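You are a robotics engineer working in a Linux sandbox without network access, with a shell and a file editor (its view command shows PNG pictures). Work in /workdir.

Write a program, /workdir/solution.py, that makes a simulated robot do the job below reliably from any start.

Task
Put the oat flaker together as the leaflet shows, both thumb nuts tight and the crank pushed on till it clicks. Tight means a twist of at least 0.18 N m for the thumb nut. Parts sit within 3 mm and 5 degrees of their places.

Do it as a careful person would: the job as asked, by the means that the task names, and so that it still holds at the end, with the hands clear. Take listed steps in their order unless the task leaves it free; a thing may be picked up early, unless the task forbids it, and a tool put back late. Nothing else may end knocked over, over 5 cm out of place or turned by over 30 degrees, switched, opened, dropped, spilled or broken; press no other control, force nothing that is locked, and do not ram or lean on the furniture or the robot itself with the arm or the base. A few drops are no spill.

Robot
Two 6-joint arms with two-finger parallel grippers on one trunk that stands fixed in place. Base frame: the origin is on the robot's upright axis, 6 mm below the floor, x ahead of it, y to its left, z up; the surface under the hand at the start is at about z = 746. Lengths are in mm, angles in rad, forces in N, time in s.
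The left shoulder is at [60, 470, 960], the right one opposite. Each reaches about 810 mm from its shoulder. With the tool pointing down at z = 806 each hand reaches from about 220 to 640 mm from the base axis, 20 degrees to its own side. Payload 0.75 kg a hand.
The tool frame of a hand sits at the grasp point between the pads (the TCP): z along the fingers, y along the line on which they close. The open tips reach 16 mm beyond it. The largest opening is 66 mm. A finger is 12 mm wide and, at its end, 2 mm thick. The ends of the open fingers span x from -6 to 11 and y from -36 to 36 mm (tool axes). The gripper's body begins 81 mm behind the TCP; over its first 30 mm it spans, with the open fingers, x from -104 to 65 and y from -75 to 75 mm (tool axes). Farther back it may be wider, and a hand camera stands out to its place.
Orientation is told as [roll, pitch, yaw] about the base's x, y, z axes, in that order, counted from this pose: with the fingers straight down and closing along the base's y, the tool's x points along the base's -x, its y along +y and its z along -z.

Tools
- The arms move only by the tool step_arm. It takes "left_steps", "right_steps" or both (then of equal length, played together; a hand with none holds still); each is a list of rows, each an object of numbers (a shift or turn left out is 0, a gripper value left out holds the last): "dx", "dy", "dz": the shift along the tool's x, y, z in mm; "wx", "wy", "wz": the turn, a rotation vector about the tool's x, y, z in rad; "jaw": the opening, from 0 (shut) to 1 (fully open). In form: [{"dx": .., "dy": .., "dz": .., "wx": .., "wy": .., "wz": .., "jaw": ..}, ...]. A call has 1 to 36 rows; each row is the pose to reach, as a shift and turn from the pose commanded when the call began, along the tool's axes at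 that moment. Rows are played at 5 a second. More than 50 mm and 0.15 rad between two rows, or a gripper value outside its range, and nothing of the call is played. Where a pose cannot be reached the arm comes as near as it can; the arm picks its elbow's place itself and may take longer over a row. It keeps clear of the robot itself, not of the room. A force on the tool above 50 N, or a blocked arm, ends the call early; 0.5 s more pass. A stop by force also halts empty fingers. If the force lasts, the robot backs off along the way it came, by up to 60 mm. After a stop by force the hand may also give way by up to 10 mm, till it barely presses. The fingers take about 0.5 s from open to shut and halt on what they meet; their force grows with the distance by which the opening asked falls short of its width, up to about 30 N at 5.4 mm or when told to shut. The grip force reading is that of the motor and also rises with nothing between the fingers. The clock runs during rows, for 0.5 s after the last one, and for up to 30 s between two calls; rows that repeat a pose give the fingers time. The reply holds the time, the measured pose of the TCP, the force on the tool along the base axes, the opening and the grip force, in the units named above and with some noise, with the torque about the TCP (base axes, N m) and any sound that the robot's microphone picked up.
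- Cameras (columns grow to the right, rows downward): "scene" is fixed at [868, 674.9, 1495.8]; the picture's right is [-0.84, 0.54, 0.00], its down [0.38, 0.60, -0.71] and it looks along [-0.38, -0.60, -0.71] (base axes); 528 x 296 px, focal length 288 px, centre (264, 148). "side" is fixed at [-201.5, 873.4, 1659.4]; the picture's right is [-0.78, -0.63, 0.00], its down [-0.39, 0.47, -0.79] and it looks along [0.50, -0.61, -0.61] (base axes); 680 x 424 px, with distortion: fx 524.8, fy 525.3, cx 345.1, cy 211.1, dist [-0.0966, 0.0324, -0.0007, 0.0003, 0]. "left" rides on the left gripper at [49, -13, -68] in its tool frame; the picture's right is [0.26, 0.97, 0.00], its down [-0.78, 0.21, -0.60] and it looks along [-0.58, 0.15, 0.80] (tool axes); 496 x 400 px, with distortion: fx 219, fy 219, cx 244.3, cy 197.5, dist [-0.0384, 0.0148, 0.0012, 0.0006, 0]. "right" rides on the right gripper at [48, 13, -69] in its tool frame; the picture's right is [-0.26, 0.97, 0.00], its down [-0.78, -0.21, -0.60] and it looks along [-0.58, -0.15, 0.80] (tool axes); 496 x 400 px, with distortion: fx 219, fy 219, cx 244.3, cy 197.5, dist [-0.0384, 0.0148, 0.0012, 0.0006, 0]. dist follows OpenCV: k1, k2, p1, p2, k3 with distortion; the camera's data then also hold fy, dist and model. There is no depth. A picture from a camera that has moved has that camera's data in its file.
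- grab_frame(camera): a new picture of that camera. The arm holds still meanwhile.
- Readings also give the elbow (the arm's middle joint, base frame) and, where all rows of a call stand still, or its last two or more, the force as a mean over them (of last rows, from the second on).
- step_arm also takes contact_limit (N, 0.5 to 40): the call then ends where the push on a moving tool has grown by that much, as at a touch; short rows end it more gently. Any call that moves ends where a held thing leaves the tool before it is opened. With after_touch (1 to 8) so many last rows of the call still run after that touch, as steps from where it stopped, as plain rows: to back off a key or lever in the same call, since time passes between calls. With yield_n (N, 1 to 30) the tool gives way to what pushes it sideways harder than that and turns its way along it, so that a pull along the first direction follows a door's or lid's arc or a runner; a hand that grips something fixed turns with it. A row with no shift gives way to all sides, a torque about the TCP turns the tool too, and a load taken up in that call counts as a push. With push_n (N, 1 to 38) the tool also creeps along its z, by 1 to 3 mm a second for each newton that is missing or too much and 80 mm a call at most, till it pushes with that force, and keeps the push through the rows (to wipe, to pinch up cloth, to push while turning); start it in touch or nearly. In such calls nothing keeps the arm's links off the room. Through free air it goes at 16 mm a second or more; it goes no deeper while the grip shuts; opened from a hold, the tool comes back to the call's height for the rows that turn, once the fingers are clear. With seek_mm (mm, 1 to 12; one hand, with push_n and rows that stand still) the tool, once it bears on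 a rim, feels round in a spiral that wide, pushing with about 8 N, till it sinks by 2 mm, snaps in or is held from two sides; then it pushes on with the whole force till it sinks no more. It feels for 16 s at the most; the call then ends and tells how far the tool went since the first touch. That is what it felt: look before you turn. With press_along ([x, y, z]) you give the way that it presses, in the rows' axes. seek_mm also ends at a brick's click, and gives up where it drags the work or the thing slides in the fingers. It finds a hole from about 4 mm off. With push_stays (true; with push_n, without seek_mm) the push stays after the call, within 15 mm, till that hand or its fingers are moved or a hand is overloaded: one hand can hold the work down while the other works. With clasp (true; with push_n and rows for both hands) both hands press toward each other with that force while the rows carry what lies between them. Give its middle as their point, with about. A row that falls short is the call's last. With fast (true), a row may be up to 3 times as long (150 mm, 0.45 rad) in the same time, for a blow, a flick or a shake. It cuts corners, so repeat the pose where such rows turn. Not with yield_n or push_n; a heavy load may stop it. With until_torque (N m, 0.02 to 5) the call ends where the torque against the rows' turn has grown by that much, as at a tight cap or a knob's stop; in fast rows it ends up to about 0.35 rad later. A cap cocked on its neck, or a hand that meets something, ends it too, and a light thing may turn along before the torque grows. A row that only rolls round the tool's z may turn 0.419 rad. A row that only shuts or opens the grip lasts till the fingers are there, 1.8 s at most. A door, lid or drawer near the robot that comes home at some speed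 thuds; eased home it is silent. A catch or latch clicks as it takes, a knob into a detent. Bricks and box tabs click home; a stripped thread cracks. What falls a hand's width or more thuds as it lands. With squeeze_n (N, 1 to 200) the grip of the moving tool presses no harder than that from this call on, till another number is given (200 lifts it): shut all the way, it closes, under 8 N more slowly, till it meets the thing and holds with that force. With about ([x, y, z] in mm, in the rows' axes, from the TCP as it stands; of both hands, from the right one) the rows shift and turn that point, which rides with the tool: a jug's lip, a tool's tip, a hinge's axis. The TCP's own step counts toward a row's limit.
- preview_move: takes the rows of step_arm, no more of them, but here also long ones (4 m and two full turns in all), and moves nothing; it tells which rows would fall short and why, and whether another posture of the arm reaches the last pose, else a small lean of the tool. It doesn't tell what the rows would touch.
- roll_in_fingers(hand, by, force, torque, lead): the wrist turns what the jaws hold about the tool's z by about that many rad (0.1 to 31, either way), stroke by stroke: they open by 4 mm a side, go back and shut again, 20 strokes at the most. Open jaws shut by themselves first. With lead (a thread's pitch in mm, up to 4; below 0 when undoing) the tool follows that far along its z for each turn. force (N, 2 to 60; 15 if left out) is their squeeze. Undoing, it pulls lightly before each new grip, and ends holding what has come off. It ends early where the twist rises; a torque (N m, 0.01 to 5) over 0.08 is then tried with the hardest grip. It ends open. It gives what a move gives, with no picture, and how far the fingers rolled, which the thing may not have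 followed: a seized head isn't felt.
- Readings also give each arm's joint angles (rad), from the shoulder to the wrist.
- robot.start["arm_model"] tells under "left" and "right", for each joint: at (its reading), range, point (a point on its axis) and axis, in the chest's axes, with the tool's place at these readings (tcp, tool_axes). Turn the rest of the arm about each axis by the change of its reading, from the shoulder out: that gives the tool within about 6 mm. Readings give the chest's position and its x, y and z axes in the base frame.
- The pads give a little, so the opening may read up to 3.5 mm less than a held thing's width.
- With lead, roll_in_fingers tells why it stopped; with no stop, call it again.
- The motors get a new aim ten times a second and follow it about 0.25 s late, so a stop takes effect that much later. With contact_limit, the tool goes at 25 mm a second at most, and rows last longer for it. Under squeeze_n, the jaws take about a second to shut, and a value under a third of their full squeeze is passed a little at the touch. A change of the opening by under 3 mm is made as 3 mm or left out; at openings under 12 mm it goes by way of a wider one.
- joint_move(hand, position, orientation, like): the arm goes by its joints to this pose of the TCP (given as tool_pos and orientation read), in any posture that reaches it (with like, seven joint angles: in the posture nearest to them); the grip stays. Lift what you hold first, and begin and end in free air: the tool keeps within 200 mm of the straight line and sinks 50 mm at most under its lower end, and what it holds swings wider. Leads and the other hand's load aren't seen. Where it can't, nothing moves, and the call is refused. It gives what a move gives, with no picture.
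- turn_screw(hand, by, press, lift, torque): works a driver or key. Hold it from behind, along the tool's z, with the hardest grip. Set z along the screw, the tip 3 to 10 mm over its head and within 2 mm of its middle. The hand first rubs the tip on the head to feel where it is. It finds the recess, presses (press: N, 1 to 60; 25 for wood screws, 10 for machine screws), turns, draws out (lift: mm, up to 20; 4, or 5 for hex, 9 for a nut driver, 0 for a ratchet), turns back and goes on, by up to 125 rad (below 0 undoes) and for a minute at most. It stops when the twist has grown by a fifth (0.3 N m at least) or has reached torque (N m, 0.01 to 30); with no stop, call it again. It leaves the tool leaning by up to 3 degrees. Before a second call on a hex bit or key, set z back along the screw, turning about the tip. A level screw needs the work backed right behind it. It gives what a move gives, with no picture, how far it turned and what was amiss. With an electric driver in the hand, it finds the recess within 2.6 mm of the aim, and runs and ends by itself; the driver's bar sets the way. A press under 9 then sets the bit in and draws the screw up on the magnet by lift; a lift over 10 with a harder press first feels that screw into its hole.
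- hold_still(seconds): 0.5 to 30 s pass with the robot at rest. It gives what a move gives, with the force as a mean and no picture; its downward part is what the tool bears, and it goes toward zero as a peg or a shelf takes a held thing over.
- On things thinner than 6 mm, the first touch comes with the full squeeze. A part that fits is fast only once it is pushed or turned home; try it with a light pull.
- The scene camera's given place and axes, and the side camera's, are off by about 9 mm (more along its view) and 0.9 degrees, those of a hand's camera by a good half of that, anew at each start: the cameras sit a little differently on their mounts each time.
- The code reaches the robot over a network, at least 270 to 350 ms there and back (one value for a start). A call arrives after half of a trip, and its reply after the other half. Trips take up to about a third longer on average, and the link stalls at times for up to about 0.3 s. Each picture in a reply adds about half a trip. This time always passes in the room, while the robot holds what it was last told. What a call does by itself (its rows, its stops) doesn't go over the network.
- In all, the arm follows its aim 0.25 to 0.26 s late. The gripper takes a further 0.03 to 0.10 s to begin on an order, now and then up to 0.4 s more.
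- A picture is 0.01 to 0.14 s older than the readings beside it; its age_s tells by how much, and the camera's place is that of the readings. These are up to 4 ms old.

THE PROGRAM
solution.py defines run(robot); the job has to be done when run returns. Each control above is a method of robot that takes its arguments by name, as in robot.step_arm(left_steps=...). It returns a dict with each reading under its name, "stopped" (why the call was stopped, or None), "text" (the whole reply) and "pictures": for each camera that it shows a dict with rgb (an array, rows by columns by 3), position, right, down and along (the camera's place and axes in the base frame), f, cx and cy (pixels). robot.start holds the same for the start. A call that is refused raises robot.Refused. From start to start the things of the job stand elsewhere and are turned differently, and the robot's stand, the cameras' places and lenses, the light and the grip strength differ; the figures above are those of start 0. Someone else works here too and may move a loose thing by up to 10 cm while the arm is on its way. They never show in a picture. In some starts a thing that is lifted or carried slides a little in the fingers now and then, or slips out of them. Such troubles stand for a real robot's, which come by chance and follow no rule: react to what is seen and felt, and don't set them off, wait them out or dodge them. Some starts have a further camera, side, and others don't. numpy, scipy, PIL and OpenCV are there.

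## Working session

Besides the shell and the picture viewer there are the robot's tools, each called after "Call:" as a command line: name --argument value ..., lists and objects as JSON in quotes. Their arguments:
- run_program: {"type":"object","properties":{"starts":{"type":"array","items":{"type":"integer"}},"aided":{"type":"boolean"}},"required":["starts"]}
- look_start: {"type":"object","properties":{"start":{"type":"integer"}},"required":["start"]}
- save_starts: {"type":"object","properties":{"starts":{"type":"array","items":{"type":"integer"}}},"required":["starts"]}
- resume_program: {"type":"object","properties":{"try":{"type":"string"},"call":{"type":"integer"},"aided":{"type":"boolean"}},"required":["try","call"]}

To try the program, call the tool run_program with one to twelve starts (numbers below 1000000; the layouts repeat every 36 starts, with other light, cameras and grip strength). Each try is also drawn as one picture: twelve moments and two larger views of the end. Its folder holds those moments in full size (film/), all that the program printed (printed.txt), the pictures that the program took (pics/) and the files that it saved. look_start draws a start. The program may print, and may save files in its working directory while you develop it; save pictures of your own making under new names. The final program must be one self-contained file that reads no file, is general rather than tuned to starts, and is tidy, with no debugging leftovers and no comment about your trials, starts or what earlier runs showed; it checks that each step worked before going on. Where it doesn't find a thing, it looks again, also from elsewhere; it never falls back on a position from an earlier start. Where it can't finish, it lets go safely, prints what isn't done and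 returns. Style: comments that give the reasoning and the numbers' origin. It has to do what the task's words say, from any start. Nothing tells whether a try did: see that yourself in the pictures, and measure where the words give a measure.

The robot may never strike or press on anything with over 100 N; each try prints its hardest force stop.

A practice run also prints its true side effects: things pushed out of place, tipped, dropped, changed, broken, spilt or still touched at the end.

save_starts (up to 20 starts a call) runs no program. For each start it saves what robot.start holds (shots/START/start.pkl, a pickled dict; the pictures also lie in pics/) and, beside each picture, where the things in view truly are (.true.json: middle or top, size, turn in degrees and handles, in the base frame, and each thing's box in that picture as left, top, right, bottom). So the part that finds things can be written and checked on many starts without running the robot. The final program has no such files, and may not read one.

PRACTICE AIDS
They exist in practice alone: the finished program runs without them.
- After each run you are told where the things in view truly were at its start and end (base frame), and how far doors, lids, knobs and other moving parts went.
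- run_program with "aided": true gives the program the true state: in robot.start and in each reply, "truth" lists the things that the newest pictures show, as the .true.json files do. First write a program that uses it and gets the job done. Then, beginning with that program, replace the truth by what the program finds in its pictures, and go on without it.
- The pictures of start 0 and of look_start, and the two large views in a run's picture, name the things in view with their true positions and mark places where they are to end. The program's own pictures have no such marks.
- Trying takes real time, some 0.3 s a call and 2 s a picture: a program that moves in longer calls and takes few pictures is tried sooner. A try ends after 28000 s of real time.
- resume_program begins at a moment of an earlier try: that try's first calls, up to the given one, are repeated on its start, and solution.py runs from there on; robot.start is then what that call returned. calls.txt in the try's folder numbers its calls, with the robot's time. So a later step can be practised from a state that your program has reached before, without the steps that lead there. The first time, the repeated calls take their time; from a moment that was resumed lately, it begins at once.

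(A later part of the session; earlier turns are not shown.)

```bash
cd /workdir && cat src/n_nut.py src/o_crank.py; cat dev/tr.sh dev/lg.sh
```

```text
# ---------------------------------------------------------------- the thumb nuts

class Spanner:
    """Runs a nut down its rod and tightens it, in strokes about the rod.

    Mostly the rod is too far off for an upright hand, so the hand leans and swings round it.
    With the full squeeze, a tight nut may turn the whole flaker on the table.  So the nut is run
    down with a light squeeze, at which the pads slip first, and tightened in very short strokes.
    """

    TIGHT = .18  # N m
    LIGHT = 12  # N: the pads then slip at 0.1 to 0.3 N m
    FEWEST, MOST = 4.7, 8.0  # the turns that a thread may take

    def __init__(self, fitter, step):
        self.fitter, self.scout, self.belief, self.step, self.body = fitter, fitter.scout, fitter.belief, step, step.body
        sweeps = [(self.sweep(arm, tilt), tilt, arm) for arm in fitter.arms.values() for tilt in np.arange(0, 61, 7.5) * DEG]
        self.axes, self.tilt, self.arm = max(sweeps, key=lambda s: len(s[0]) * (1 - s[1] / 3))
        if len(self.axes) < 5:
            raise NoWay(f"no hand can turn the {step.name}")
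        self.width, self.friction = 25 * self.belief.size, []
        self.at = self.middle = len(self.axes) // 2

    @property
    def height(self):
        return max(0.0, THREAD - self.step.turns)

    def tools(self, axes, sink=0.0):
        head = carry(self.step.place(self.scout), (self.height + 12 * self.belief.size - sink) * Z)
        return np.array([pose(head - R @ PAD, R) for R in axes])

    def sweep(self, arm, tilt):
        """The tool's axes, 10 degrees apart, along the longest clockwise stroke with that lean."""
        heading = arm.heading(self.body.T[:3, 3])
        axes = np.array([leaning(heading - a * DEG, tilt) for a in range(-140, 141, 10)])
        tools, middle = self.tools(axes), len(axes) // 2
        fine = (strain(arm.hand, tools) < 2.2) & np.isfinite(strain(arm.hand, withdrawn(tools[middle], 55)))
        # where the wrist is nearly straight, or a joint at the end of its range, the arm would have to flip over
        fine &= np.abs(np.gradient(joints_for(arm.hand, tools), axis=0)).max(1) < .4
        if fine.any():
            fine[fine] = arm.room.clearance(arm.hand, tools[fine], 40, but=[self.body, self.scout.base], alone=True) > 1
        first, last = middle - np.argmin(np.r_[fine[middle::-1], 0]), middle + np.argmin(np.r_[fine[middle:], 0])
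        return axes[first + 1:last]

    def swing(self, to, opening, sink=0.0):
        """Sets the fingers and swings the hand; gives the torque on it about the rod, as the last joint feels it."""
        arm, marks = self.arm, np.linspace(self.at, to, abs(to - self.at) + 1).round().astype(int)
        path = arm.path_through(self.tools(self.axes[marks], sink))
        if path is None:
            raise NoWay(f"the {arm.hand} arm can't swing round the {self.step.name}")
        wait, arm.opening, self.at = 2 * (opening != arm.opening), opening, to
        reply = arm.follow(path, 20, free=bool(opening), rest=1, wait=wait)
        if not opening and abs(arm.width - self.width) > 5:
            raise Trouble(f"the fingers have lost the {self.step.name}")
        return -(reply[arm.hand + "_moment"] @ arm.tool[:3, 2]) / math.cos(self.tilt)

    def back(self, to, look):
        """Swings back with open fingers, which tells the wrist's own friction."""
        self.friction.append(-self.swing(to, self.width + 12))
        if look:
            self.scout.glance(self.arm)
            self.scout.confirm()
            self.arm.approach(self.tools(self.axes)[to], 2)

    def turn(self, to, squeeze):
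        """Turns the nut and gives the twist that is felt.  At first a light push helps the thread to take."""
        turns, self.arm.squeeze = (to - self.at) / 36, squeeze
        self.belief.jolt(self.scout.flaker, (.5, .5, .05, .0005, .0005, .006))
        twist = self.swing(to, 0, 2 if self.height > 3 else .3) - np.mean(self.friction)
        self.step.turns += turns
        LOG('STROKE', 'turns %.2f twist %.2f friction %.2f' % (self.step.turns, twist, self.friction[-1]), squeeze)
        return twist

    def run_down(self, snug):
        """Turns lightly till that twist is felt three times running, or the thread must be used up."""
        last, twists = len(self.axes) - 1, [0, 0, 0]
        while self.step.turns < self.MOST and min(twists[-3:]) < snug:
            # pads that slip a long way roll off the nut, so near the end the strokes are short
            short = self.step.turns + last / 36 > self.FEWEST
            self.back(self.middle - 2 if short else 0, len(self.friction) % 5 == 0)
            twists.append(self.turn(self.middle + 2 if short else last, self.LIGHT) * short)

    def tighten(self):
        """Says whether the twist was felt, or was seen to turn the flaker, which takes over 0.3 N m.

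        A leaning hand's reading is off by up to 0.3 N m, so it only counts for much once the thread is used up.
        """
        twists, yaw = [], yaw_of(self.scout.base.T)
        doubt = .3 * math.tan(self.tilt) * (self.step.turns < self.MOST)
        self.back(self.middle, True)
        for _ in range(9):
            twists.append(self.turn(self.middle + 1, Arm.FULL))
            self.belief.jolt(self.scout.flaker, (2, 2, .05, .0005, .0005, .06))
            self.back(self.middle, True)
            if yaw - yaw_of(self.scout.base.T) > 3 * DEG or len(twists) > 3 and np.mean(twists[-3:]) > self.TIGHT + .06 + doubt:
                return True
        return np.mean(sorted(twists)[-3:]) > self.TIGHT + doubt

    def run(self):
        """Says whether the nut is known to be tight."""
        arm = self.arm
        self.fitter.arms[OTHER[arm.hand]].park()
        arm.opening = self.width + 12
        arm.travel(withdrawn(self.tools(self.axes)[self.middle], 30))
        self.scout.glance(arm)
        self.scout.confirm()
        arm.slide(self.tools(self.axes)[self.middle], 6)
        try:
            for snug in (.08, np.inf):
                self.run_down(snug)
                if tight := self.tighten():
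                    break
        finally:
            arm.squeeze = Arm.FULL
        arm.withdraw()
        return tight


# ---------------------------------------------------------------- the crank

class Press:
    """Pushes the crank on till it clicks.

    That takes more than the loose base stands, so the shut left fingers hold against the shaft's
    other end.  They also keep the roller at the right end of its play, which leaves the fingers
    on the hub room beside the top plate.
    """

    YIELD = 1 / np.array([60, 265, 227, 78, 150, 10.4])  # rad for each N m: how far a blocked joint's aim must lead
    LEAD = 3.0  # N, by which the left hand pushes harder: the roller slides at 2 and the base at about 12

    def __init__(self, guide):
        self.guide, self.scout, self.arm, self.other = guide, guide.scout, guide.arm, guide.scout.arms["left"]
        self.stands = {}

    @property
    def axis(self):
        return self.scout.base.T[:3, 1]

    def bracing(self, R, back):
        """The left tool's pose with the upper edge of its tips that far from the shaft's end, when that is flush."""
        return pose(self.scout.on_base((-SEAT_X, ROD_Y + 9, AXLE_Z)) + back * self.axis - R @ TIP_NEAR, R)

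    def brace(self):
        other, yaw = self.other, yaw_of(self.scout.base.T)
        axes = np.array([leaning(yaw - turn * DEG, tilt * DEG) for turn in (90, 75, 60, 45) for tilt in (55, 65, 75, 85)])
        near, far = (np.array([self.bracing(R, back) for R in axes]) for back in (5, 25))
        costs = np.maximum(strain("left", near), strain("left", far)) + 2 * axes[:, :, 2] @ self.axis
        costs[other.room.clearance("left", near, 0, but=self.scout.of_kind("long roller"), cap=3) < 1.5] = np.inf
        if costs.min() == np.inf:
            raise NoWay("the left hand can't reach the shaft's end")
        R, other.opening = axes[costs.argmin()], 0.0
        other.travel(self.bracing(R, 25))
        self.scout.glance(other)
        self.scout.confirm()
        other.approach(self.bracing(R, 9), 1.5, across=self.axis)
        other.slide(self.bracing(R, -2), 2, free=False, rest=1)
        self.stands[other] = shifted(other.tool, -self.axis)
        self.squeeze([1, 1])
        LOG('BRACE', gap(other.tool, self.bracing(R, 0))[:3], R[:, 2])

    def squeeze(self, forces):
        """Presses along the shaft with one force for each row.  The aims lead in the joints, as the arms yield there."""
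        moves = {}
        for arm, T in self.stands.items():
            q = joints_for(arm.hand, T)
            rest, per_newton = arm.aims_for([q])[0][0], self.YIELD * (self.axis @ jacobian(arm.hand, q)[:3]) / 1000
            moves[arm] = [rest + per_newton * (force if arm is self.arm else -force - self.LEAD) for force in forces]
        list(moves)[-1].play(moves, fast=True)

    @property
    def clicked(self):
        return "snap" in self.arm.heard or "click" in self.arm.heard

    def run(self):
        guide, arm = self.guide, self.arm
        self.brace()
        arm.heard = ""
        guide.enter(guide.mouth)
        guide.push(END_PLAY + 1)
        # in short pulses, as an arm that stays far behind its aim for 0.6 s counts as blocked
        for force in (8, 11, 14, 17, 20, 23, 26, 29, 32, 32):
            if not self.clicked:
                self.stands[arm] = pose(arm.tool[:3, 3] + 1.5 * self.axis, guide.tool(0)[:3, :3])
                with contextlib.suppress(Stopped):
                    self.squeeze([5, force, force, 4, 1])
                LOG('PRESS', force, guide.reached, arm.width)
        self.other.slide(shifted(self.other.tool, 25 * self.axis), 6, free=False)
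        self.other.park()
        self.scout.belief.jolt(self.scout.flaker, (2, 2, .1, .001, .001, .02))
        guide.fitter.check_load(arm)
        if not self.clicked:
            guide.push(END_PLAY + 12)  # a light pull, in case the click wasn't heard
            LOG('PULL', guide.reached)
            if guide.reached > END_PLAY + 2:
                raise Trouble("the crank doesn't click")
        # back to the middle of the roller's play
        for beyond in np.arange(0, 12, 1.5):
            if guide.reached > .4:
                guide.push(-beyond)
        LOG('SEAT', 'crank', 'height %.1f' % guide.reached)


#!/bin/bash
# tr.sh RUN...: only what went wrong (retries, jams, troubles), repeats folded
for r in "$@"; do echo "== $r"; grep -E "ENTRY [a-z ]* [1-9] depth|TROUBLE|FORGET|TEXT|NOLINE|JAM|UNSEEN|SLID|STRAYED|TWIST False|PULL|REFUSED|Error|VERIFY.*(False|None)" /workdir/runs/$r/log.txt | grep -v "heard: snap" | sed -E 's/^ *([0-9]+) +[0-9.]+ +/\1 /; s/ +/ /g; s/\[ /[/g; s/(NOLINE).*/\1/; s/(VERIFY.*(False|None)).*/\1/; s/; the commanded pose.*//; s/TEXT step_arm //; s/TROUBLE /!/; s/ depth .*\// /; s/ of [0-9.]*$//' | awk '{n=$1; $1=""; if(seen[$0]++<2) printf "%s%s; ",n,substr($0,1,110)}END{print ""}' | cut -c1-${W:-900}; done
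#!/bin/bash
# lg.sh RUN...: one line for each step
for r in "$@"; do echo "== $r"; grep "ENTRY\|SEAT\|VERIFY\|TROUBLE\|FORGET\|TEXT\|NOLINE\|NOROUTE q\|JAM\|UNSEEN\|SLID\|STRAYED\|TWIST\|PULL\|REFUSED\|Error" ${LOGDIR:-/workdir/runs}/$r/log.txt | sed -E 's/^ *([0-9]+) +[0-9.]+ /\1 /; s/^[0-9]+ ENTRY [a-z ]* ([0-9]+) depth (.*) of .*/e\1:\2/; s/^[0-9]+ SEAT .* height /h/; s/ +/ /g; s/\[ /[/g; s/VERIFY //' | awk '/^[eh]-?[0-9]/{printf "%s ",$0; next}{print}' | cut -c1-230; done
```

```bash
cd /workdir/dev && (timeout 500 python dry.py 30 31 32 2>&1 | tail -4 & timeout 500 python dry.py 33 34 35 2>&1 | tail -4 & wait); cat bases.txt | head -40; ls ../runs | tail -40 | tr '\n' ' '; df -h /workdir | tail -1
```

```text
33 ok calls 609 sim 1815 cpu 44 legs 19 []  
34 ok calls 614 sim 1820 cpu 44 legs 19 []  
35 ok calls 624 sim 1856 cpu 48 legs 19 []  
30 ok calls 631 sim 1876 cpu 40 legs 19 []  
31 ok calls 669 sim 1976 cpu 62 legs 24 []  
32 ok calls 644 sim 1869 cpu 49 legs 22 []  
0 28172 565 8 [144. 201.] 6 dL 684 dR 696 z 746.0
1 29768 524 14 [150. 205.] 8 dL 651 dR 671 z 733.0
2 22932 432 -133 [197. 141.] -9 dL 708 dR 502 z 739.0
3 28256 499 -112 [147. 199.] 1 dL 729 dR 567 z 730.0
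4 29976 484 -147 [210. 150.] -7 dL 749 dR 533 z 734.0
5 30800 483 -40 [206. 155.] -3 dL 662 dR 603 z 743.0
6 25672 556 -113 [193. 139.] -3 dL 765 dR 612 z 747.0
7 31112 480 14 [156. 207.] 4 dL 620 dR 641 z 737.0
8 30600 531 25 [147. 217.] 10 dL 648 dR 683 z 745.0
9 29632 501 -15 [152. 204.] 6 dL 655 dR 634 z 744.0
10 27012 484 6 [144. 192.] 14 dL 629 dR 637 z 733.0
11 28000 484 36 [144. 205.] 9 dL 606 dR 660 z 749.0
12 30136 495 50 [152. 216.] 9 dL 605 dR 678 z 748.0
13 29860 457 -43 [206. 150.] -3 dL 649 dR 583 z 731.0
14 26024 399 -117 [198. 144.] -2 dL 678 dR 489 z 730.0
15 28580 478 -73 [237. 145.] -3 dL 685 dR 576 z 748.0
16 28296 514 -67 [202. 144.] 0 dL 703 dR 607 z 748.0
17 31708 483 41 [155. 217.] 10 dL 603 dR 664 z 733.0
18 32864 493 -18 [222. 155.] -1 dL 652 dR 626 z 748.0
19 28520 497 -17 [151. 196.] 15 dL 654 dR 630 z 735.0
20 28060 480 61 [151. 205.] 12 dL 586 dR 677 z 737.0
21 26756 568 13 [145. 196.] 7 dL 684 dR 701 z 733.0
22 31360 448 -182 [217. 151.] -13 dL 759 dR 483 z 737.0
23 26448 471 -64 [141. 191.] 4 dL 673 dR 578 z 731.0
24 30084 448 -150 [212. 153.] -4 dL 731 dR 503 z 731.0
25 20440 558 -99 [138. 198.] 2 dL 756 dR 621 z 749.0
26 30876 496 -83 [203. 156.] -4 dL 705 dR 583 z 731.0
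27 33164 453 -145 [232. 155.] -8 dL 730 dR 510 z 735.0
28 29288 479 10 [150. 211.] 2 dL 622 dR 637 z 737.0
29 32856 433 -124 [256. 153.] -6 dL 701 dR 508 z 733.0
30 29204 531 15 [152. 201.] 7 dL 655 dR 676 z 736.0
31 31128 484 -148 [207. 154.] -10 dL 749 dR 532 z 737.0
32 28484 432 -190 [206. 146.] -11 dL 758 dR 465 z 745.0
33 23988 457 0 [137. 189.] 12 dL 615 dR 616 z 742.0
34 27020 487 8 [144. 196.] 5 dL 629 dR 641 z 735.0
35 28836 486 -43 [148. 198.] 0 dL 667 dR 603 z 735.0
011_start4 011_start5 011_start7 011_start8 011_start9 012_start7 012_start8 013_start2 013_start7 013_start8 014_start7 015_start7 016_start7 017_start7 018_start7 019_start7 020_start7 021_start7 022_start7 023_start7 024_start7 025_start7 026_start7 027_start7 028_start7 029_start7 030_start7 031_start0 031_start10 031_start14 031_start2 031_start20 031_start21 031_start22 031_start25 031_start3 031_start32 031_start6 031_start8 032_start2 /dev/vda        252G  5.0G   77G   7% /
```

Call:
run_program --starts '[0,2,3,8,10,14,20,22,32,12,28,29]' --aided true

```text
start 0: the program ran to its end; ended at 2880 s after 1173 calls; force stops 0; side effects: none; picture: runs/033_start0/film.png
truly, at the start (base frame, mm): flaker side middle [587.0, 387.0, 806.0], turned -81.0 degrees; bearing block middle [622.0, 467.0, 756.0], turned 112.0 degrees; bearing clamp middle [402.0, 349.0, 759.0], turned -142.0 degrees; flaker side middle [596.0, 330.0, 806.0], turned -81.0 degrees; bearing block middle [625.0, 205.0, 760.0], turned -81.0 degrees; bearing clamp middle [487.0, 240.0, 759.0], turned 84.0 degrees; flake cup middle [479.0, 360.0, 776.0], turned -81.0 degrees; top plate middle [415.0, 216.0, 758.0], turned -81.0 degrees; flaker brush middle [486.0, 296.0, 806.0], turned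 -81.0 degrees; short roller middle [459.0, -298.0, 772.0], turned 178.0 degrees; long roller middle [530.0, -312.0, 772.0], turned 178.0 degrees; hopper middle [659.0, -281.0, 792.0], turned -92.0 degrees; hopper lid middle [633.0, -408.0, 769.0], turned 147.0 degrees; thumb nut middle [354.0, 437.0, 755.0], turned 75.0 degrees; thumb nut middle [450.0, 458.0, 755.0], turned 7.0 degrees; crank middle [484.0, -432.0, 761.0], turned -2.0 degrees
truly, at the end (base frame, mm): flaker side middle [560.0, 62.0, 818.0], turned -84.0 degrees; bearing block middle [560.0, 61.0, 854.0], turned 97.0 degrees; bearing clamp middle [560.0, 62.0, 871.0], turned -84.0 degrees; flaker side middle [572.0, -44.0, 818.0], turned 97.0 degrees; bearing block middle [572.0, -44.0, 854.0], turned -83.0 degrees; bearing clamp middle [572.0, -44.0, 871.0], turned -84.0 degrees; flake cup middle [567.0, 9.0, 788.0], turned -9.0 degrees; top plate middle [567.0, 9.0, 885.0], turned 96.0 degrees; flaker brush middle [508.0, 83.0, 824.0], turned 30.0 degrees; short roller middle [583.0, 10.0, 858.0], turned 7.0 degrees; long roller middle [551.0, -6.0, 858.0], turned -174.0 degrees; hopper middle [567.0, 9.0, 919.0], turned -12.0 degrees; hopper lid middle [567.0, 9.0, 971.0], turned -104.0 degrees; thumb nut middle [572.0, -44.0, 900.0], turned -45.0 degrees; thumb nut middle [560.0, 62.0, 900.0], turned -30.0 degrees; crank middle [558.0, -96.0, 824.0], turned -174.0 degrees
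The oat flaker is together

start 2: the program ran to its end; ended at 1714 s after 676 calls; force stops 0; side effects: fl nut1 is still touched; picture: runs/033_start2/film.png
truly, at the start (base frame, mm): flaker side middle [561.0, 251.0, 799.0], turned -99.0 degrees; bearing block middle [552.0, 127.0, 754.0], turned -99.0 degrees; bearing clamp middle [467.0, 146.0, 752.0], turned -87.0 degrees; flaker side middle [552.0, 195.0, 799.0], turned -99.0 degrees; bearing block middle [462.0, 73.0, 754.0], turned -117.0 degrees; bearing clamp middle [413.0, 25.0, 747.0], turned 82.0 degrees; flake cup middle [449.0, 259.0, 769.0], turned -99.0 degrees; top plate middle [344.0, 140.0, 751.0], turned -99.0 degrees; flaker brush middle [436.0, 195.0, 800.0], turned -99.0 degrees; short roller middle [250.0, -410.0, 765.0], turned 168.0 degrees; long roller middle [318.0, -436.0, 765.0], turned 168.0 degrees; hopper middle [466.0, -391.0, 785.0], turned -8.0 degrees; hopper lid middle [438.0, -534.0, 763.0], turned 10.0 degrees; thumb nut middle [450.0, 329.0, 748.0], turned 22.0 degrees; thumb nut middle [590.0, 306.0, 748.0], turned -150.0 degrees; crank middle [252.0, -547.0, 755.0], turned -12.0 degrees
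truly, at the end (base frame, mm): flaker side middle [438.0, -81.0, 812.0], turned -98.0 degrees; bearing block middle [422.0, -186.0, 847.0], turned 81.0 degrees; bearing clamp middle [422.0, -186.0, 865.0], turned 80.0 degrees; flaker side middle [422.0, -187.0, 812.0], turned 81.0 degrees; bearing block middle [439.0, -80.0, 847.0], turned -99.0 degrees; bearing clamp middle [438.0, -81.0, 864.0], turned 81.0 degrees; flake cup middle [431.0, -134.0, 782.0], turned -35.0 degrees; top plate middle [430.0, -134.0, 879.0], turned -99.0 degrees; flaker brush middle [443.0, 202.0, 800.0], turned -100.0 degrees; short roller middle [446.0, -138.0, 852.0], turned -9.0 degrees; long roller middle [413.0, -142.0, 852.0], turned -9.0 degrees; hopper middle [466.0, -391.0, 785.0], turned -8.0 degrees; hopper lid middle [438.0, -534.0, 763.0], turned 10.0 degrees; thumb nut middle [438.0, -81.0, 894.0], turned -6.0 degrees; thumb nut middle [341.0, 376.0, 1065.0], turned -106.0 degrees; crank middle [252.0, -547.0, 755.0], turned -12.0 degrees
Not fitted: right nut, hopper, lid, crank, brush

start 3: the program ran to its end; ended at 2334 s after 909 calls; force stops 0; side effects: none; picture: runs/033_start3/film.png
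truly, at the start (base frame, mm): flaker side middle [550.0, 333.0, 789.0], turned -90.0 degrees; bearing block middle [658.0, 166.0, 740.0], turned 0.0 degrees; bearing clamp middle [538.0, 202.0, 742.0], turned 130.0 degrees; flaker side middle [550.0, 276.0, 789.0], turned -90.0 degrees; bearing block middle [428.0, 187.0, 744.0], turned 91.0 degrees; bearing clamp middle [471.0, 128.0, 742.0], turned 77.0 degrees; flake cup middle [440.0, 324.0, 759.0], turned -90.0 degrees; top plate middle [355.0, 192.0, 741.0], turned -90.0 degrees; flaker brush middle [437.0, 260.0, 789.0], turned -90.0 degrees; short roller middle [364.0, -377.0, 755.0], turned 176.0 degrees; long roller middle [434.0, -393.0, 755.0], turned 176.0 degrees; hopper middle [562.0, -367.0, 775.0], turned -94.0 degrees; hopper lid middle [576.0, -519.0, 753.0], turned 132.0 degrees; thumb nut middle [576.0, 49.0, 739.0], turned -162.0 degrees; thumb nut middle [327.0, 277.0, 743.0], turned -174.0 degrees; crank middle [384.0, -511.0, 745.0], turned -4.0 degrees
truly, at the end (base frame, mm): flaker side middle [497.0, -60.0, 801.0], turned -90.0 degrees; bearing block middle [498.0, -166.0, 837.0], turned 91.0 degrees; bearing clamp middle [496.0, -60.0, 853.0], turned -90.0 degrees; flaker side middle [498.0, -166.0, 801.0], turned 91.0 degrees; bearing block middle [496.0, -61.0, 837.0], turned 90.0 degrees; bearing clamp middle [497.0, -166.0, 853.0], turned 91.0 degrees; flake cup middle [498.0, -114.0, 772.0], turned -134.0 degrees; top plate middle [497.0, -114.0, 868.0], turned -89.0 degrees; flaker brush middle [448.0, -34.0, 807.0], turned 98.0 degrees; short roller middle [514.0, -115.0, 841.0], turned 1.0 degrees; long roller middle [481.0, -126.0, 841.0], turned -179.0 degrees; hopper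 middle [497.0, -114.0, 901.0], turned -28.0 degrees; hopper lid middle [498.0, -114.0, 953.0], turned 178.0 degrees; thumb nut middle [497.0, -60.0, 883.0], turned -69.0 degrees; thumb nut middle [498.0, -166.0, 883.0], turned -47.0 degrees; crank middle [483.0, -215.0, 807.0], turned 11.0 degrees
The oat flaker is together

start 8: the program ran to its end; ended at 859 s after 363 calls; force stops 0; side effects: none; picture: runs/033_start8/film.png
truly, at the start (base frame, mm): flaker side middle [508.0, 402.0, 805.0], turned -73.0 degrees; bearing block middle [508.0, 492.0, 755.0], turned 103.0 degrees; bearing clamp middle [536.0, 270.0, 758.0], turned -44.0 degrees; flaker side middle [525.0, 348.0, 805.0], turned -73.0 degrees; bearing block middle [570.0, 203.0, 760.0], turned -75.0 degrees; bearing clamp middle [473.0, 198.0, 758.0], turned -73.0 degrees; flake cup middle [405.0, 360.0, 775.0], turned -73.0 degrees; top plate middle [364.0, 209.0, 757.0], turned -73.0 degrees; flaker brush middle [422.0, 298.0, 805.0], turned -73.0 degrees; short roller middle [424.0, -270.0, 771.0], turned -169.0 degrees; long roller middle [496.0, -268.0, 771.0], turned -169.0 degrees; hopper middle [582.0, -171.0, 791.0], turned 62.0 degrees; hopper lid middle [648.0, -311.0, 768.0], turned -154.0 degrees; thumb nut middle [292.0, 323.0, 760.0], turned -69.0 degrees; thumb nut middle [310.0, 449.0, 754.0], turned -76.0 degrees; crank middle [477.0, -395.0, 761.0], turned 11.0 degrees
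truly, at the end (base frame, mm): flaker side middle [539.0, -28.0, 817.0], turned -80.0 degrees; bearing block middle [521.0, 76.0, 852.0], turned -80.0 degrees; bearing clamp middle [521.0, 76.0, 869.0], turned -81.0 degrees; flaker side middle [521.0, 76.0, 817.0], turned -81.0 degrees; bearing block middle [539.0, -28.0, 852.0], turned -80.0 degrees; bearing clamp middle [456.0, -229.0, 759.0], turned -123.0 degrees; flake cup middle [531.0, 24.0, 787.0], turned -2.0 degrees; top plate middle [364.0, 209.0, 757.0], turned -73.0 degrees; flaker brush middle [422.0, 298.0, 805.0], turned -73.0 degrees; short roller middle [547.0, 24.0, 857.0], turned 10.0 degrees; long roller middle [516.0, 7.0, 857.0], turned 10.0 degrees; hopper middle [582.0, -171.0, 791.0], turned 62.0 degrees; hopper lid middle [648.0, -311.0, 768.0], turned -154.0 degrees; thumb nut middle [292.0, 323.0, 760.0], turned -70.0 degrees; thumb nut middle [310.0, 449.0, 754.0], turned -76.0 degrees; crank middle [477.0, -395.0, 761.0], turned 11.0 degrees
Not fitted: right clamp, plate, left nut, right nut, hopper, lid, crank, brush

start 10: the program ran to its end; ended at 1100 s after 457 calls; force stops 0; side effects: none; picture: runs/033_start10/film.png
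truly, at the start (base frame, mm): flaker side middle [480.0, 353.0, 792.0], turned -77.0 degrees; bearing block middle [517.0, 237.0, 748.0], turned -77.0 degrees; bearing clamp middle [417.0, 214.0, 746.0], turned -77.0 degrees; flaker side middle [493.0, 298.0, 792.0], turned -77.0 degrees; bearing block middle [535.0, 192.0, 748.0], turned -60.0 degrees; bearing clamp middle [431.0, 155.0, 746.0], turned -77.0 degrees; flake cup middle [328.0, 304.0, 763.0], turned -56.0 degrees; top plate middle [324.0, 173.0, 745.0], turned -77.0 degrees; flaker brush middle [388.0, 257.0, 793.0], turned -77.0 degrees; short roller middle [397.0, -229.0, 759.0], turned -164.0 degrees; long roller middle [468.0, -221.0, 759.0], turned -164.0 degrees; hopper middle [579.0, -154.0, 779.0], turned -74.0 degrees; hopper lid middle [641.0, -292.0, 756.0], turned 61.0 degrees; thumb nut middle [233.0, 207.0, 742.0], turned 146.0 degrees; thumb nut middle [230.0, 312.0, 744.0], turned -23.0 degrees; crank middle [460.0, -347.0, 749.0], turned 16.0 degrees
truly, at the end (base frame, mm): flaker side middle [481.0, -49.0, 804.0], turned 94.0 degrees; bearing block middle [481.0, -49.0, 839.0], turned -87.0 degrees; bearing clamp middle [338.0, 24.0, 742.0], turned 151.0 degrees; flaker side middle [475.0, 55.0, 804.0], turned -86.0 degrees; bearing block middle [475.0, 56.0, 839.0], turned -87.0 degrees; bearing clamp middle [474.0, 56.0, 859.0], turned 94.0 degrees; flake cup middle [478.0, 4.0, 775.0], turned -97.0 degrees; top plate middle [324.0, 173.0, 745.0], turned -77.0 degrees; flaker brush middle [388.0, 257.0, 793.0], turned -77.0 degrees; short roller middle [494.0, 4.0, 843.0], turned 4.0 degrees; long roller middle [463.0, -10.0, 843.0], turned 4.0 degrees; hopper middle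 [577.0, -154.0, 779.0], turned -74.0 degrees; hopper lid middle [640.0, -292.0, 756.0], turned 61.0 degrees; thumb nut middle [233.0, 207.0, 742.0], turned 146.0 degrees; thumb nut middle [229.0, 313.0, 744.0], turned -23.0 degrees; crank middle [459.0, -348.0, 749.0], turned 16.0 degrees
Not fitted: right clamp, plate, left nut, right nut, hopper, lid, crank, brush

start 14: the program ran to its end; ended at 1991 s after 743 calls; force stops 0; side effects: none; picture: runs/033_start14/film.png
truly, at the start (base frame, mm): flaker side middle [447.0, 263.0, 789.0], turned -92.0 degrees; bearing block middle [449.0, 136.0, 745.0], turned 156.0 degrees; bearing clamp middle [383.0, 136.0, 743.0], turned 133.0 degrees; flaker side middle [445.0, 207.0, 789.0], turned -92.0 degrees; bearing block middle [450.0, 82.0, 745.0], turned -92.0 degrees; bearing clamp middle [348.0, 86.0, 743.0], turned -92.0 degrees; flake cup middle [338.0, 257.0, 759.0], turned -92.0 degrees; top plate middle [250.0, 131.0, 742.0], turned -92.0 degrees; flaker brush middle [333.0, 195.0, 789.0], turned -92.0 degrees; short roller middle [271.0, -390.0, 756.0], turned 180.0 degrees; long roller middle [340.0, -402.0, 756.0], turned 180.0 degrees; hopper middle [465.0, -369.0, 775.0], turned -90.0 degrees; hopper lid middle [461.0, -514.0, 753.0], turned -136.0 degrees; thumb nut middle [316.0, 345.0, 739.0], turned -138.0 degrees; thumb nut middle [569.0, 267.0, 739.0], turned -72.0 degrees; crank middle [298.0, -520.0, 746.0], turned 0.0 degrees
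truly, at the end (base frame, mm): flaker side middle [400.0, -69.0, 801.0], turned -92.0 degrees; bearing block middle [400.0, -69.0, 835.0], turned -92.0 degrees; bearing clamp middle [400.0, -69.0, 852.0], turned -93.0 degrees; flaker side middle [396.0, -173.0, 801.0], turned 88.0 degrees; bearing block middle [396.0, -173.0, 835.0], turned 88.0 degrees; bearing clamp middle [396.0, -173.0, 852.0], turned 88.0 degrees; flake cup middle [397.0, -120.0, 772.0], turned -21.0 degrees; top plate middle [398.0, -121.0, 866.0], turned 89.0 degrees; flaker brush middle [353.0, -41.0, 807.0], turned 122.0 degrees; short roller middle [415.0, -119.0, 839.0], turned 178.0 degrees; long roller middle [381.0, -133.0, 839.0], turned 178.0 degrees; hopper middle [398.0, -120.0, 899.0], turned 74.0 degrees; hopper lid middle [398.0, -120.0, 949.0], turned -123.0 degrees; thumb nut middle [396.0, -173.0, 880.0], turned -71.0 degrees; thumb nut middle [400.0, -69.0, 880.0], turned -154.0 degrees; crank middle [378.0, -221.0, 806.0], turned 161.0 degrees
The oat flaker is together

start 20: the program ran to its end; ended at 2048 s after 810 calls; force stops 0; side effects: none; picture: runs/033_start20/film.png
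truly, at the start (base frame, mm): flaker side middle [459.0, 475.0, 798.0], turned -77.0 degrees; bearing block middle [407.0, 527.0, 747.0], turned -89.0 degrees; bearing clamp middle [393.0, 329.0, 749.0], turned -77.0 degrees; flaker side middle [472.0, 418.0, 798.0], turned -77.0 degrees; bearing block middle [497.0, 366.0, 751.0], turned -108.0 degrees; bearing clamp middle [391.0, 267.0, 749.0], turned -91.0 degrees; flake cup middle [332.0, 450.0, 767.0], turned 11.0 degrees; top plate middle [296.0, 286.0, 749.0], turned -77.0 degrees; flaker brush middle [362.0, 374.0, 798.0], turned -77.0 degrees; short roller middle [383.0, -225.0, 763.0], turned -169.0 degrees; long roller middle [457.0, -223.0, 763.0], turned -169.0 degrees; hopper middle [542.0, -152.0, 784.0], turned 160.0 degrees; hopper lid middle [583.0, -301.0, 760.0], turned -31.0 degrees; thumb nut middle [201.0, 477.0, 746.0], turned 89.0 degrees; thumb nut middle [392.0, 205.0, 746.0], turned 160.0 degrees; crank middle [438.0, -354.0, 752.0], turned 11.0 degrees
truly, at the end (base frame, mm): flaker side middle [494.0, 14.0, 810.0], turned -77.0 degrees; bearing block middle [469.0, 120.0, 847.0], turned -77.0 degrees; bearing clamp middle [469.0, 120.0, 865.0], turned 101.0 degrees; flaker side middle [469.0, 120.0, 810.0], turned 103.0 degrees; bearing block middle [494.0, 14.0, 847.0], turned -76.0 degrees; bearing clamp middle [495.0, 13.0, 865.0], turned 103.0 degrees; flake cup middle [481.0, 67.0, 780.0], turned 116.0 degrees; top plate middle [481.0, 67.0, 879.0], turned 104.0 degrees; flaker brush middle [413.0, 134.0, 817.0], turned 25.0 degrees; short roller middle [499.0, 71.0, 851.0], turned 14.0 degrees; long roller middle [468.0, 49.0, 851.0], turned -166.0 degrees; hopper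 middle [480.0, 67.0, 914.0], turned 106.0 degrees; hopper lid middle [480.0, 66.0, 968.0], turned 72.0 degrees; thumb nut middle [494.0, 13.0, 895.0], turned -15.0 degrees; thumb nut middle [469.0, 120.0, 895.0], turned 11.0 degrees; crank middle [493.0, -40.0, 816.0], turned 14.0 degrees
The oat flaker is together; the right nut wasn't felt to get tight

start 22: the program ran to its end; ended at 2277 s after 896 calls; force stops 0; side effects: none; picture: runs/033_start22/film.png
truly, at the start (base frame, mm): flaker side middle [614.0, 195.0, 799.0], turned -103.0 degrees; bearing block middle [593.0, 68.0, 752.0], turned -103.0 degrees; bearing clamp middle [488.0, 93.0, 750.0], turned -103.0 degrees; flaker side middle [600.0, 137.0, 799.0], turned -103.0 degrees; bearing block middle [578.0, 5.0, 752.0], turned -103.0 degrees; bearing clamp middle [473.0, 30.0, 750.0], turned -103.0 degrees; flake cup middle [504.0, 228.0, 768.0], turned -108.0 degrees; top plate middle [381.0, 98.0, 749.0], turned -103.0 degrees; flaker brush middle [481.0, 147.0, 799.0], turned -103.0 degrees; short roller middle [240.0, -407.0, 764.0], turned 164.0 degrees; long roller middle [308.0, -438.0, 764.0], turned 164.0 degrees; hopper middle [406.0, -422.0, 785.0], turned -5.0 degrees; hopper lid middle [413.0, -572.0, 761.0], turned -106.0 degrees; thumb nut middle [706.0, 234.0, 746.0], turned -120.0 degrees; thumb nut middle [328.0, 200.0, 746.0], turned 112.0 degrees; crank middle [231.0, -548.0, 753.0], turned -16.0 degrees
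truly, at the end (base frame, mm): flaker side middle [435.0, -234.0, 812.0], turned 76.0 degrees; bearing block middle [461.0, -126.0, 849.0], turned 76.0 degrees; bearing clamp middle [435.0, -234.0, 866.0], turned -104.0 degrees; flaker side middle [461.0, -126.0, 812.0], turned 76.0 degrees; bearing block middle [434.0, -235.0, 849.0], turned 76.0 degrees; bearing clamp middle [461.0, -126.0, 866.0], turned 77.0 degrees; flake cup middle [449.0, -180.0, 781.0], turned -81.0 degrees; top plate middle [448.0, -180.0, 881.0], turned -104.0 degrees; flaker brush middle [418.0, -87.0, 818.0], turned 132.0 degrees; short roller middle [465.0, -184.0, 853.0], turned 166.0 degrees; long roller middle [428.0, -189.0, 853.0], turned 166.0 degrees; hopper middle [448.0, -180.0, 916.0], turned 166.0 degrees; hopper lid middle [448.0, -180.0, 971.0], turned -29.0 degrees; thumb nut middle [435.0, -234.0, 897.0], turned 37.0 degrees; thumb nut middle [461.0, -127.0, 897.0], turned -41.0 degrees; crank middle [406.0, -280.0, 818.0], turned -11.0 degrees
The oat flaker is together

start 32: the program ran to its end; ended at 1148 s after 492 calls; force stops 0; side effects: none; picture: runs/033_start32/film.png
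truly, at the start (base frame, mm): flaker side middle [547.0, 158.0, 806.0], turned -101.0 degrees; bearing block middle [533.0, 34.0, 760.0], turned -101.0 degrees; bearing clamp middle [429.0, 54.0, 758.0], turned -101.0 degrees; flaker side middle [536.0, 102.0, 806.0], turned -101.0 degrees; bearing block middle [521.0, -28.0, 760.0], turned -101.0 degrees; bearing clamp middle [417.0, -8.0, 758.0], turned -101.0 degrees; flake cup middle [435.0, 170.0, 776.0], turned -101.0 degrees; top plate middle [324.0, 55.0, 757.0], turned -101.0 degrees; flaker brush middle [419.0, 107.0, 806.0], turned -101.0 degrees; short roller middle [243.0, -418.0, 772.0], turned 166.0 degrees; long roller middle [310.0, -447.0, 772.0], turned 166.0 degrees; hopper middle [444.0, -444.0, 792.0], turned -104.0 degrees; hopper lid middle [389.0, -581.0, 769.0], turned -55.0 degrees; thumb nut middle [640.0, 234.0, 754.0], turned -102.0 degrees; thumb nut middle [312.0, 196.0, 760.0], turned -66.0 degrees; crank middle [238.0, -556.0, 761.0], turned -14.0 degrees
truly, at the end (base frame, mm): flaker side middle [440.0, -135.0, 818.0], turned -101.0 degrees; bearing block middle [421.0, -240.0, 854.0], turned 80.0 degrees; bearing clamp middle [421.0, -241.0, 872.0], turned 80.0 degrees; flaker side middle [421.0, -240.0, 818.0], turned 79.0 degrees; bearing block middle [440.0, -134.0, 854.0], turned -100.0 degrees; bearing clamp middle [440.0, -135.0, 872.0], turned 80.0 degrees; flake cup middle [431.0, -187.0, 788.0], turned 120.0 degrees; top plate middle [430.0, -187.0, 886.0], turned -101.0 degrees; flaker brush middle [419.0, 108.0, 806.0], turned -101.0 degrees; short roller middle [447.0, -193.0, 859.0], turned -10.0 degrees; long roller middle [412.0, -195.0, 859.0], turned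 -10.0 degrees; hopper middle [444.0, -444.0, 792.0], turned -104.0 degrees; hopper lid middle [389.0, -581.0, 769.0], turned -55.0 degrees; thumb nut middle [640.0, 234.0, 754.0], turned -102.0 degrees; thumb nut middle [312.0, 196.0, 760.0], turned -66.0 degrees; crank middle [238.0, -556.0, 761.0], turned -14.0 degrees
Not fitted: left nut, right nut, hopper, lid, crank, brush

start 12: the program ran to its end; ended at 600 s after 225 calls; force stops 0; side effects: none; picture: runs/033_start12/film.png
truly, at the start (base frame, mm): flaker side middle [500.0, 463.0, 808.0], turned -81.0 degrees; bearing block middle [540.0, 328.0, 763.0], turned 128.0 degrees; bearing clamp middle [425.0, 325.0, 761.0], turned -81.0 degrees; flaker side middle [509.0, 406.0, 808.0], turned -81.0 degrees; bearing block middle [539.0, 280.0, 763.0], turned -81.0 degrees; bearing clamp middle [435.0, 263.0, 761.0], turned -81.0 degrees; flake cup middle [391.0, 436.0, 778.0], turned -81.0 degrees; top plate middle [327.0, 290.0, 760.0], turned -81.0 degrees; flaker brush middle [398.0, 371.0, 809.0], turned -81.0 degrees; short roller middle [386.0, -245.0, 774.0], turned -170.0 degrees; long roller middle [459.0, -244.0, 774.0], turned -170.0 degrees; hopper middle [599.0, -150.0, 794.0], turned 93.0 degrees; hopper lid middle [590.0, -329.0, 771.0], turned 30.0 degrees; thumb nut middle [237.0, 401.0, 757.0], turned 11.0 degrees; thumb nut middle [341.0, 501.0, 757.0], turned -174.0 degrees; crank middle [438.0, -372.0, 764.0], turned 10.0 degrees
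truly, at the end (base frame, mm): flaker side middle [502.0, 2.0, 821.0], turned -81.0 degrees; bearing block middle [551.0, 313.0, 762.0], turned 136.0 degrees; bearing clamp middle [425.0, 325.0, 761.0], turned -81.0 degrees; flaker side middle [485.0, 109.0, 821.0], turned 99.0 degrees; bearing block middle [484.0, 109.0, 857.0], turned -79.0 degrees; bearing clamp middle [435.0, 263.0, 761.0], turned -81.0 degrees; flake cup middle [494.0, 55.0, 791.0], turned -15.0 degrees; top plate middle [327.0, 290.0, 760.0], turned -81.0 degrees; flaker brush middle [398.0, 371.0, 809.0], turned -81.0 degrees; short roller middle [386.0, -245.0, 774.0], turned -170.0 degrees; long roller middle [459.0, -244.0, 774.0], turned -170.0 degrees; hopper middle [599.0, -150.0, 794.0], turned 93.0 degrees; hopper lid middle [590.0, -329.0, 771.0], turned 30.0 degrees; thumb nut middle [237.0, 401.0, 757.0], turned 11.0 degrees; thumb nut middle [341.0, 501.0, 757.0], turned -174.0 degrees; crank middle [438.0, -372.0, 764.0], turned 10.0 degrees
Not fitted: right block, short roller, long roller, left clamp, right clamp, plate, left nut, right nut, hopper, lid, crank, brush

start 28: the program ran to its end; ended at 3024 s after 1189 calls; force stops 0; side effects: none; picture: runs/033_start28/film.png
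truly, at the start (base frame, mm): flaker side middle [536.0, 407.0, 798.0], turned -87.0 degrees; bearing block middle [445.0, 153.0, 747.0], turned 94.0 degrees; bearing clamp middle [444.0, 276.0, 750.0], turned -87.0 degrees; flaker side middle [539.0, 349.0, 798.0], turned -87.0 degrees; bearing block middle [570.0, 245.0, 752.0], turned 37.0 degrees; bearing clamp middle [490.0, 204.0, 750.0], turned -92.0 degrees; flake cup middle [422.0, 392.0, 768.0], turned -87.0 degrees; top plate middle [341.0, 252.0, 749.0], turned -87.0 degrees; flaker brush middle [423.0, 326.0, 799.0], turned -87.0 degrees; short roller middle [340.0, -301.0, 764.0], turned -172.0 degrees; long roller middle [414.0, -302.0, 764.0], turned -172.0 degrees; hopper middle [538.0, -247.0, 784.0], turned -82.0 degrees; hopper lid middle [563.0, -379.0, 761.0], turned -82.0 degrees; thumb nut middle [622.0, 455.0, 746.0], turned -147.0 degrees; thumb nut middle [262.0, 314.0, 746.0], turned -86.0 degrees; crank middle [389.0, -431.0, 753.0], turned 8.0 degrees
truly, at the end (base frame, mm): flaker side middle [489.0, -53.0, 811.0], turned 95.0 degrees; bearing block middle [489.0, -53.0, 848.0], turned -85.0 degrees; bearing clamp middle [489.0, -54.0, 865.0], turned 95.0 degrees; flaker side middle [480.0, 56.0, 811.0], turned -85.0 degrees; bearing block middle [480.0, 56.0, 848.0], turned 95.0 degrees; bearing clamp middle [480.0, 55.0, 865.0], turned 96.0 degrees; flake cup middle [484.0, 3.0, 781.0], turned -22.0 degrees; top plate middle [485.0, 1.0, 880.0], turned 95.0 degrees; flaker brush middle [427.0, 79.0, 817.0], turned 8.0 degrees; short roller middle [502.0, 2.0, 852.0], turned 5.0 degrees; long roller middle [468.0, -14.0, 852.0], turned -175.0 degrees; hopper middle [484.0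, 0.0, 914.0], turned -60.0 degrees; hopper lid middle [484.0, 1.0, 968.0], turned 58.0 degrees; thumb nut middle [480.0, 56.0, 895.0], turned -66.0 degrees; thumb nut middle [489.0, -53.0, 895.0], turned -128.0 degrees; crank middle [476.0, -107.0, 817.0], turned 6.0 degrees
The oat flaker is together

start 29: the program ran to its end; ended at 1954 s after 755 calls; force stops 0; side effects: none; picture: runs/033_start29/film.png
truly, at the start (base frame, mm): flaker side middle [549.0, 293.0, 795.0], turned -100.0 degrees; bearing block middle [514.0, 172.0, 748.0], turned -103.0 degrees; bearing clamp middle [430.0, 183.0, 746.0], turned -100.0 degrees; flaker side middle [539.0, 234.0, 795.0], turned -100.0 degrees; bearing block middle [503.0, 107.0, 748.0], turned 44.0 degrees; bearing clamp middle [419.0, 119.0, 746.0], turned -100.0 degrees; flake cup middle [352.0, 302.0, 764.0], turned -115.0 degrees; top plate middle [322.0, 181.0, 745.0], turned -100.0 degrees; flaker brush middle [419.0, 237.0, 796.0], turned -100.0 degrees; short roller middle [244.0, -355.0, 760.0], turned 173.0 degrees; long roller middle [317.0, -376.0, 760.0], turned 173.0 degrees; hopper middle [446.0, -306.0, 781.0], turned -121.0 degrees; hopper lid middle [441.0, -492.0, 757.0], turned -97.0 degrees; thumb nut middle [563.0, 347.0, 742.0], turned 24.0 degrees; thumb nut middle [333.0, 54.0, 742.0], turned -74.0 degrees; crank middle [257.0, -496.0, 749.0], turned -7.0 degrees
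truly, at the end (base frame, mm): flaker side middle [440.0, -52.0, 808.0], turned -98.0 degrees; bearing block middle [424.0, -162.0, 845.0], turned 82.0 degrees; bearing clamp middle [424.0, -162.0, 863.0], turned -98.0 degrees; flaker side middle [424.0, -162.0, 808.0], turned 82.0 degrees; bearing block middle [440.0, -52.0, 845.0], turned 81.0 degrees; bearing clamp middle [440.0, -52.0, 863.0], turned -101.0 degrees; flake cup middle [432.0, -107.0, 777.0], turned -8.0 degrees; top plate middle [431.0, -108.0, 878.0], turned -98.0 degrees; flaker brush middle [392.0, -18.0, 815.0], turned -1.0 degrees; short roller middle [449.0, -110.0, 850.0], turned -8.0 degrees; long roller middle [413.0, -118.0, 850.0], turned 172.0 degrees; hopper middle [431.0, -107.0, 913.0], turned 105.0 degrees; hopper lid middle [431.0, -107.0, 967.0], turned -30.0 degrees; thumb nut middle [440.0, -52.0, 893.0], turned -124.0 degrees; thumb nut middle [425.0, -162.0, 893.0], turned -70.0 degrees; crank middle [400.0, -211.0, 814.0], turned -6.0 degrees
The oat flaker is together
```

```bash
cd /workdir/dev && W=1500 ./tr.sh 033_start{2,8,10,32,12}
```

```text
== 033_start2
80 ENTRY cup 1 4.3; 105 !things are not where they were; 106 STRAYED; 108 SLID [436.22 -133.95 762.45] -8.95; 121 SLID [435.79 -139.83 762.12] -9.19; 134 ENTRY left side 1 11.2; 573 UNSEEN nut [False, None, None]; 573 !the nut doesn't sit in the fingers as it should; 580 FORGET brush; 580 FORGET nut; 628 ENTRY right nut 1 2.4; 638 ENTRY right nut 2 2.6; 647 ENTRY right nut 3 2.7; 654 ENTRY right nut 4 3.1; 664 ENTRY right nut 5 2.8; 671 ENTRY right nut 6 2.8; 671 !the right nut doesn't find its way in; 
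== 033_start8
326 UNSEEN clamp [None, None, False]; 326 !the clamp doesn't sit in the fingers as it should; 328 UNSEEN clamp [None, False, False]; 334 FORGET clamp; 338 FORGET clamp; 338 !no grip takes a clamp to its place; 342 !no grip takes a clamp to its place; 
== 033_start10
269 ENTRY long roller 1 3.2; 282 ENTRY long roller 2 2.1; 293 ENTRY long roller 3 1.4; 304 ENTRY long roller 4 1.8; 315 ENTRY long roller 5 1.4; 327 ENTRY long roller 6 1.0; 327 !the long roller doesn't find its way in; 338 FORGET long roller; 422 UNSEEN clamp [False, None, None]; 422 !the clamp doesn't sit in the fingers as it should; 431 FORGET clamp; 431 !things are not where they were; 436 FORGET clamp; 436 !no grip takes a clamp to its place; 440 !no grip takes a clamp to its place; 
== 033_start32
50 stopped in row 6 (left hand): the held thing left the tool; 50 !the cup has left the fingers; 52 FORGET cup; 153 ENTRY left side 1 7.4; 349 JAM left clamp 8.74 3.00; 366 !the right arm finds no clear way; 413 heard: thud | stopped in row 23 (right hand): the held thing left the tool; 413 !the plate has left the fingers; 415 FORGET plate; 450 BUG Error; ValueError: cannot reshape array of size 36 into shape (7); 450 !bug; 455 BUG Error; ValueError: cannot reshape array of size 16 into shape (7); 455 !bug; ValueError: cannot reshape array of size 36 into shape (7); ValueError: cannot reshape array of size 16 into shape (7); 
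== 033_start12
151 heard: thud | stopped in row 7 (left hand): the held thing left the tool; 151 !the block has left the fingers; 153 FORGET block; 177 JAM left block 11.03 0.00; 183 JAM left block 11.62 0.00; 192 FORGET block; 192 !no grip takes a block to its place; 196 !no grip takes a block to its place; 
```

```bash
cd /workdir/dev && W=1500 ./tr.sh 033_start{0,3,14,20,22,28,29}
```

```text
== 033_start0
104 stopped in row 8 (left hand): the held thing left the tool; 104 !the side has left the fingers; 106 FORGET side; 140 stopped in row 5 (right hand): the held thing left the tool; 140 !the side has left the fingers; 142 FORGET side; 204 FORGET block; 204 !things are not where they were; 394 JAM right clamp 11.07 3.00; 436 ENTRY plate 1 -1.8; 447 ENTRY plate 2 -1.1; 458 ENTRY plate 3 -1.6; 471 ENTRY plate 4 -2.0; 479 ENTRY plate 5 6.5; 514 ENTRY left nut 1 -3.2; 524 ENTRY left nut 2 -3.2; 535 ENTRY left nut 3 -3.7; 546 ENTRY left nut 4 -3.8; 557 ENTRY left nut 5 -3.9; 568 ENTRY left nut 6 1.4; 568 !the left nut doesn't find its way in; 750 ENTRY right nut 1 -2.2; 763 ENTRY right nut 2 -2.4; 775 ENTRY right nut 3 -2.8; 788 ENTRY right nut 4 -2.9; 801 ENTRY right nut 5 -2.9; 814 ENTRY right nut 6 -2.6; 814 !the right nut doesn't find its way in; 818 UNSEEN nut [None, False, None]; 832 UNSEEN nut [False, False, None]; 832 !the nut doesn't sit in the fingers as it should; 834 UNSEEN nut [None, False, False]; 871 ENTRY right nut 1 -1.6; 881 ENTRY right nut 2 -1.6; 890 ENTRY right nut 3 7.1; 
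== 033_start3
45 FORGET cup; 45 !things are not where they were; 244 !the left arm finds no clear way; 261 UNSEEN block [None, None, None]; 835 stopped in row 5 (left hand): the arm was blocked (hand on something outside); 836 stopped in row 5 (left hand): the arm was blocked (hand on something outside); 837 stopped in row 4 (left hand): the arm was blocked (hand on something outside); 838 stopped in row 4 (left hand): the arm was blocked (hand on something outside); 845 PULL 12.42; 845 !the crank doesn't click; 
== 033_start14
145 UNSEEN side [None, None, None]; 156 VERIFY right side None; 156 VERIFY right side None; 318 JAM right clamp 22.67 17.07; 348 JAM plate 18.99 0.00; 387 ENTRY left nut 1 -1.6; 398 ENTRY left nut 2 6.9; 523 VERIFY left nut None; 523 VERIFY left nut None; 528 FORGET nut; 528 !things are not where they were; 678 UNSEEN crank [None, None, None]; 
== 033_start20
145 FORGET block; 145 !things are not where they were; 213 JAM right block 42.34 35.86; 348 UNSEEN nut [None, None, None, None]; 706 TWIST False 8.28 left 30.00 11; 
== 033_start22
53 FORGET cup; 53 !things are not where they were; 105 stopped in row 7 (left hand): the held thing left the tool; 105 !the side has left the fingers; 107 FORGET side; 150 JAM left side 128.44 116.85; 173 ENTRY left side 1 7.1; 274 ENTRY left block 1 9.7; 514 ENTRY left nut 1 -1.4; 523 ENTRY left nut 2 -1.2; 531 ENTRY left nut 3 6.6; 
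== 033_start28
95 JAM left side 41.48 37.43; 300 JAM left clamp 23.91 18.72; 307 VERIFY left clamp None; 339 the right forearm leant on something, up to 38 N | hardest press of base, trunk or arm so far: 37 N; 340 hardest press of base, trunk or arm so far: 37 N; 341 hardest press of base, trunk or arm so far: 37 N; 362 heard: thud | hardest press of base, trunk or arm so far: 37 N | stopped in row 6 (left hand): the held thing; 362 !the plate has left the fingers; 364 FORGET plate; 366 TEXT joint_move hardest press of base, trunk or arm so far: 37 N; 801 hardest press of base, trunk or arm so far: 37 N | stopped in row 9 (right hand): the held thing left the too; 801 !the crank has left the fingers; 803 FORGET crank; 805 TEXT joint_move hardest press of base, trunk or arm so far: 37 N; 837 hardest press of base, trunk or arm so far: 37 N | stopped in row 5 (left hand): the arm was blocked (hand on; 838 hardest press of base, trunk or arm so far: 37 N | stopped in row 5 (left hand): the arm was blocked (hand on; 839 hardest press of base, trunk or arm so far: 37 N | stopped in row 4 (left hand): the arm was blocked (hand on; 840 hardest press of base, trunk or arm so far: 37 N | stopped in row 4 (left hand): the arm was blocked (hand on; 847 PULL 13.12; 847 !the crank doesn't click; 898 PULL 10.88; 898 !the crank doesn't click; 946 PULL 7.09; 993 PULL 10.38; 1041 PULL 11.82; 1091 PULL 10.62; 1107 hardest press of base, trunk or arm so far: 37 N | stopped in row 7 (right hand): the held thin
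== 033_start29
189 UNSEEN block [None, None, None]; 217 JAM right block 43.97 34.78; 296 FORGET clamp; 296 !things are not where they were; 336 JAM right clamp 24.90 17.50; 366 FORGET nut; 366 !things are not where they were; 397 ENTRY left nut 1 7.5; 537 VERIFY right nut None; 537 VERIFY right nut None; 713 stopped in row 5 (left hand): the arm was blocked (hand on something outside); 714 stopped in row 4 (left hand): the arm was blocked (hand on something outside); 
```

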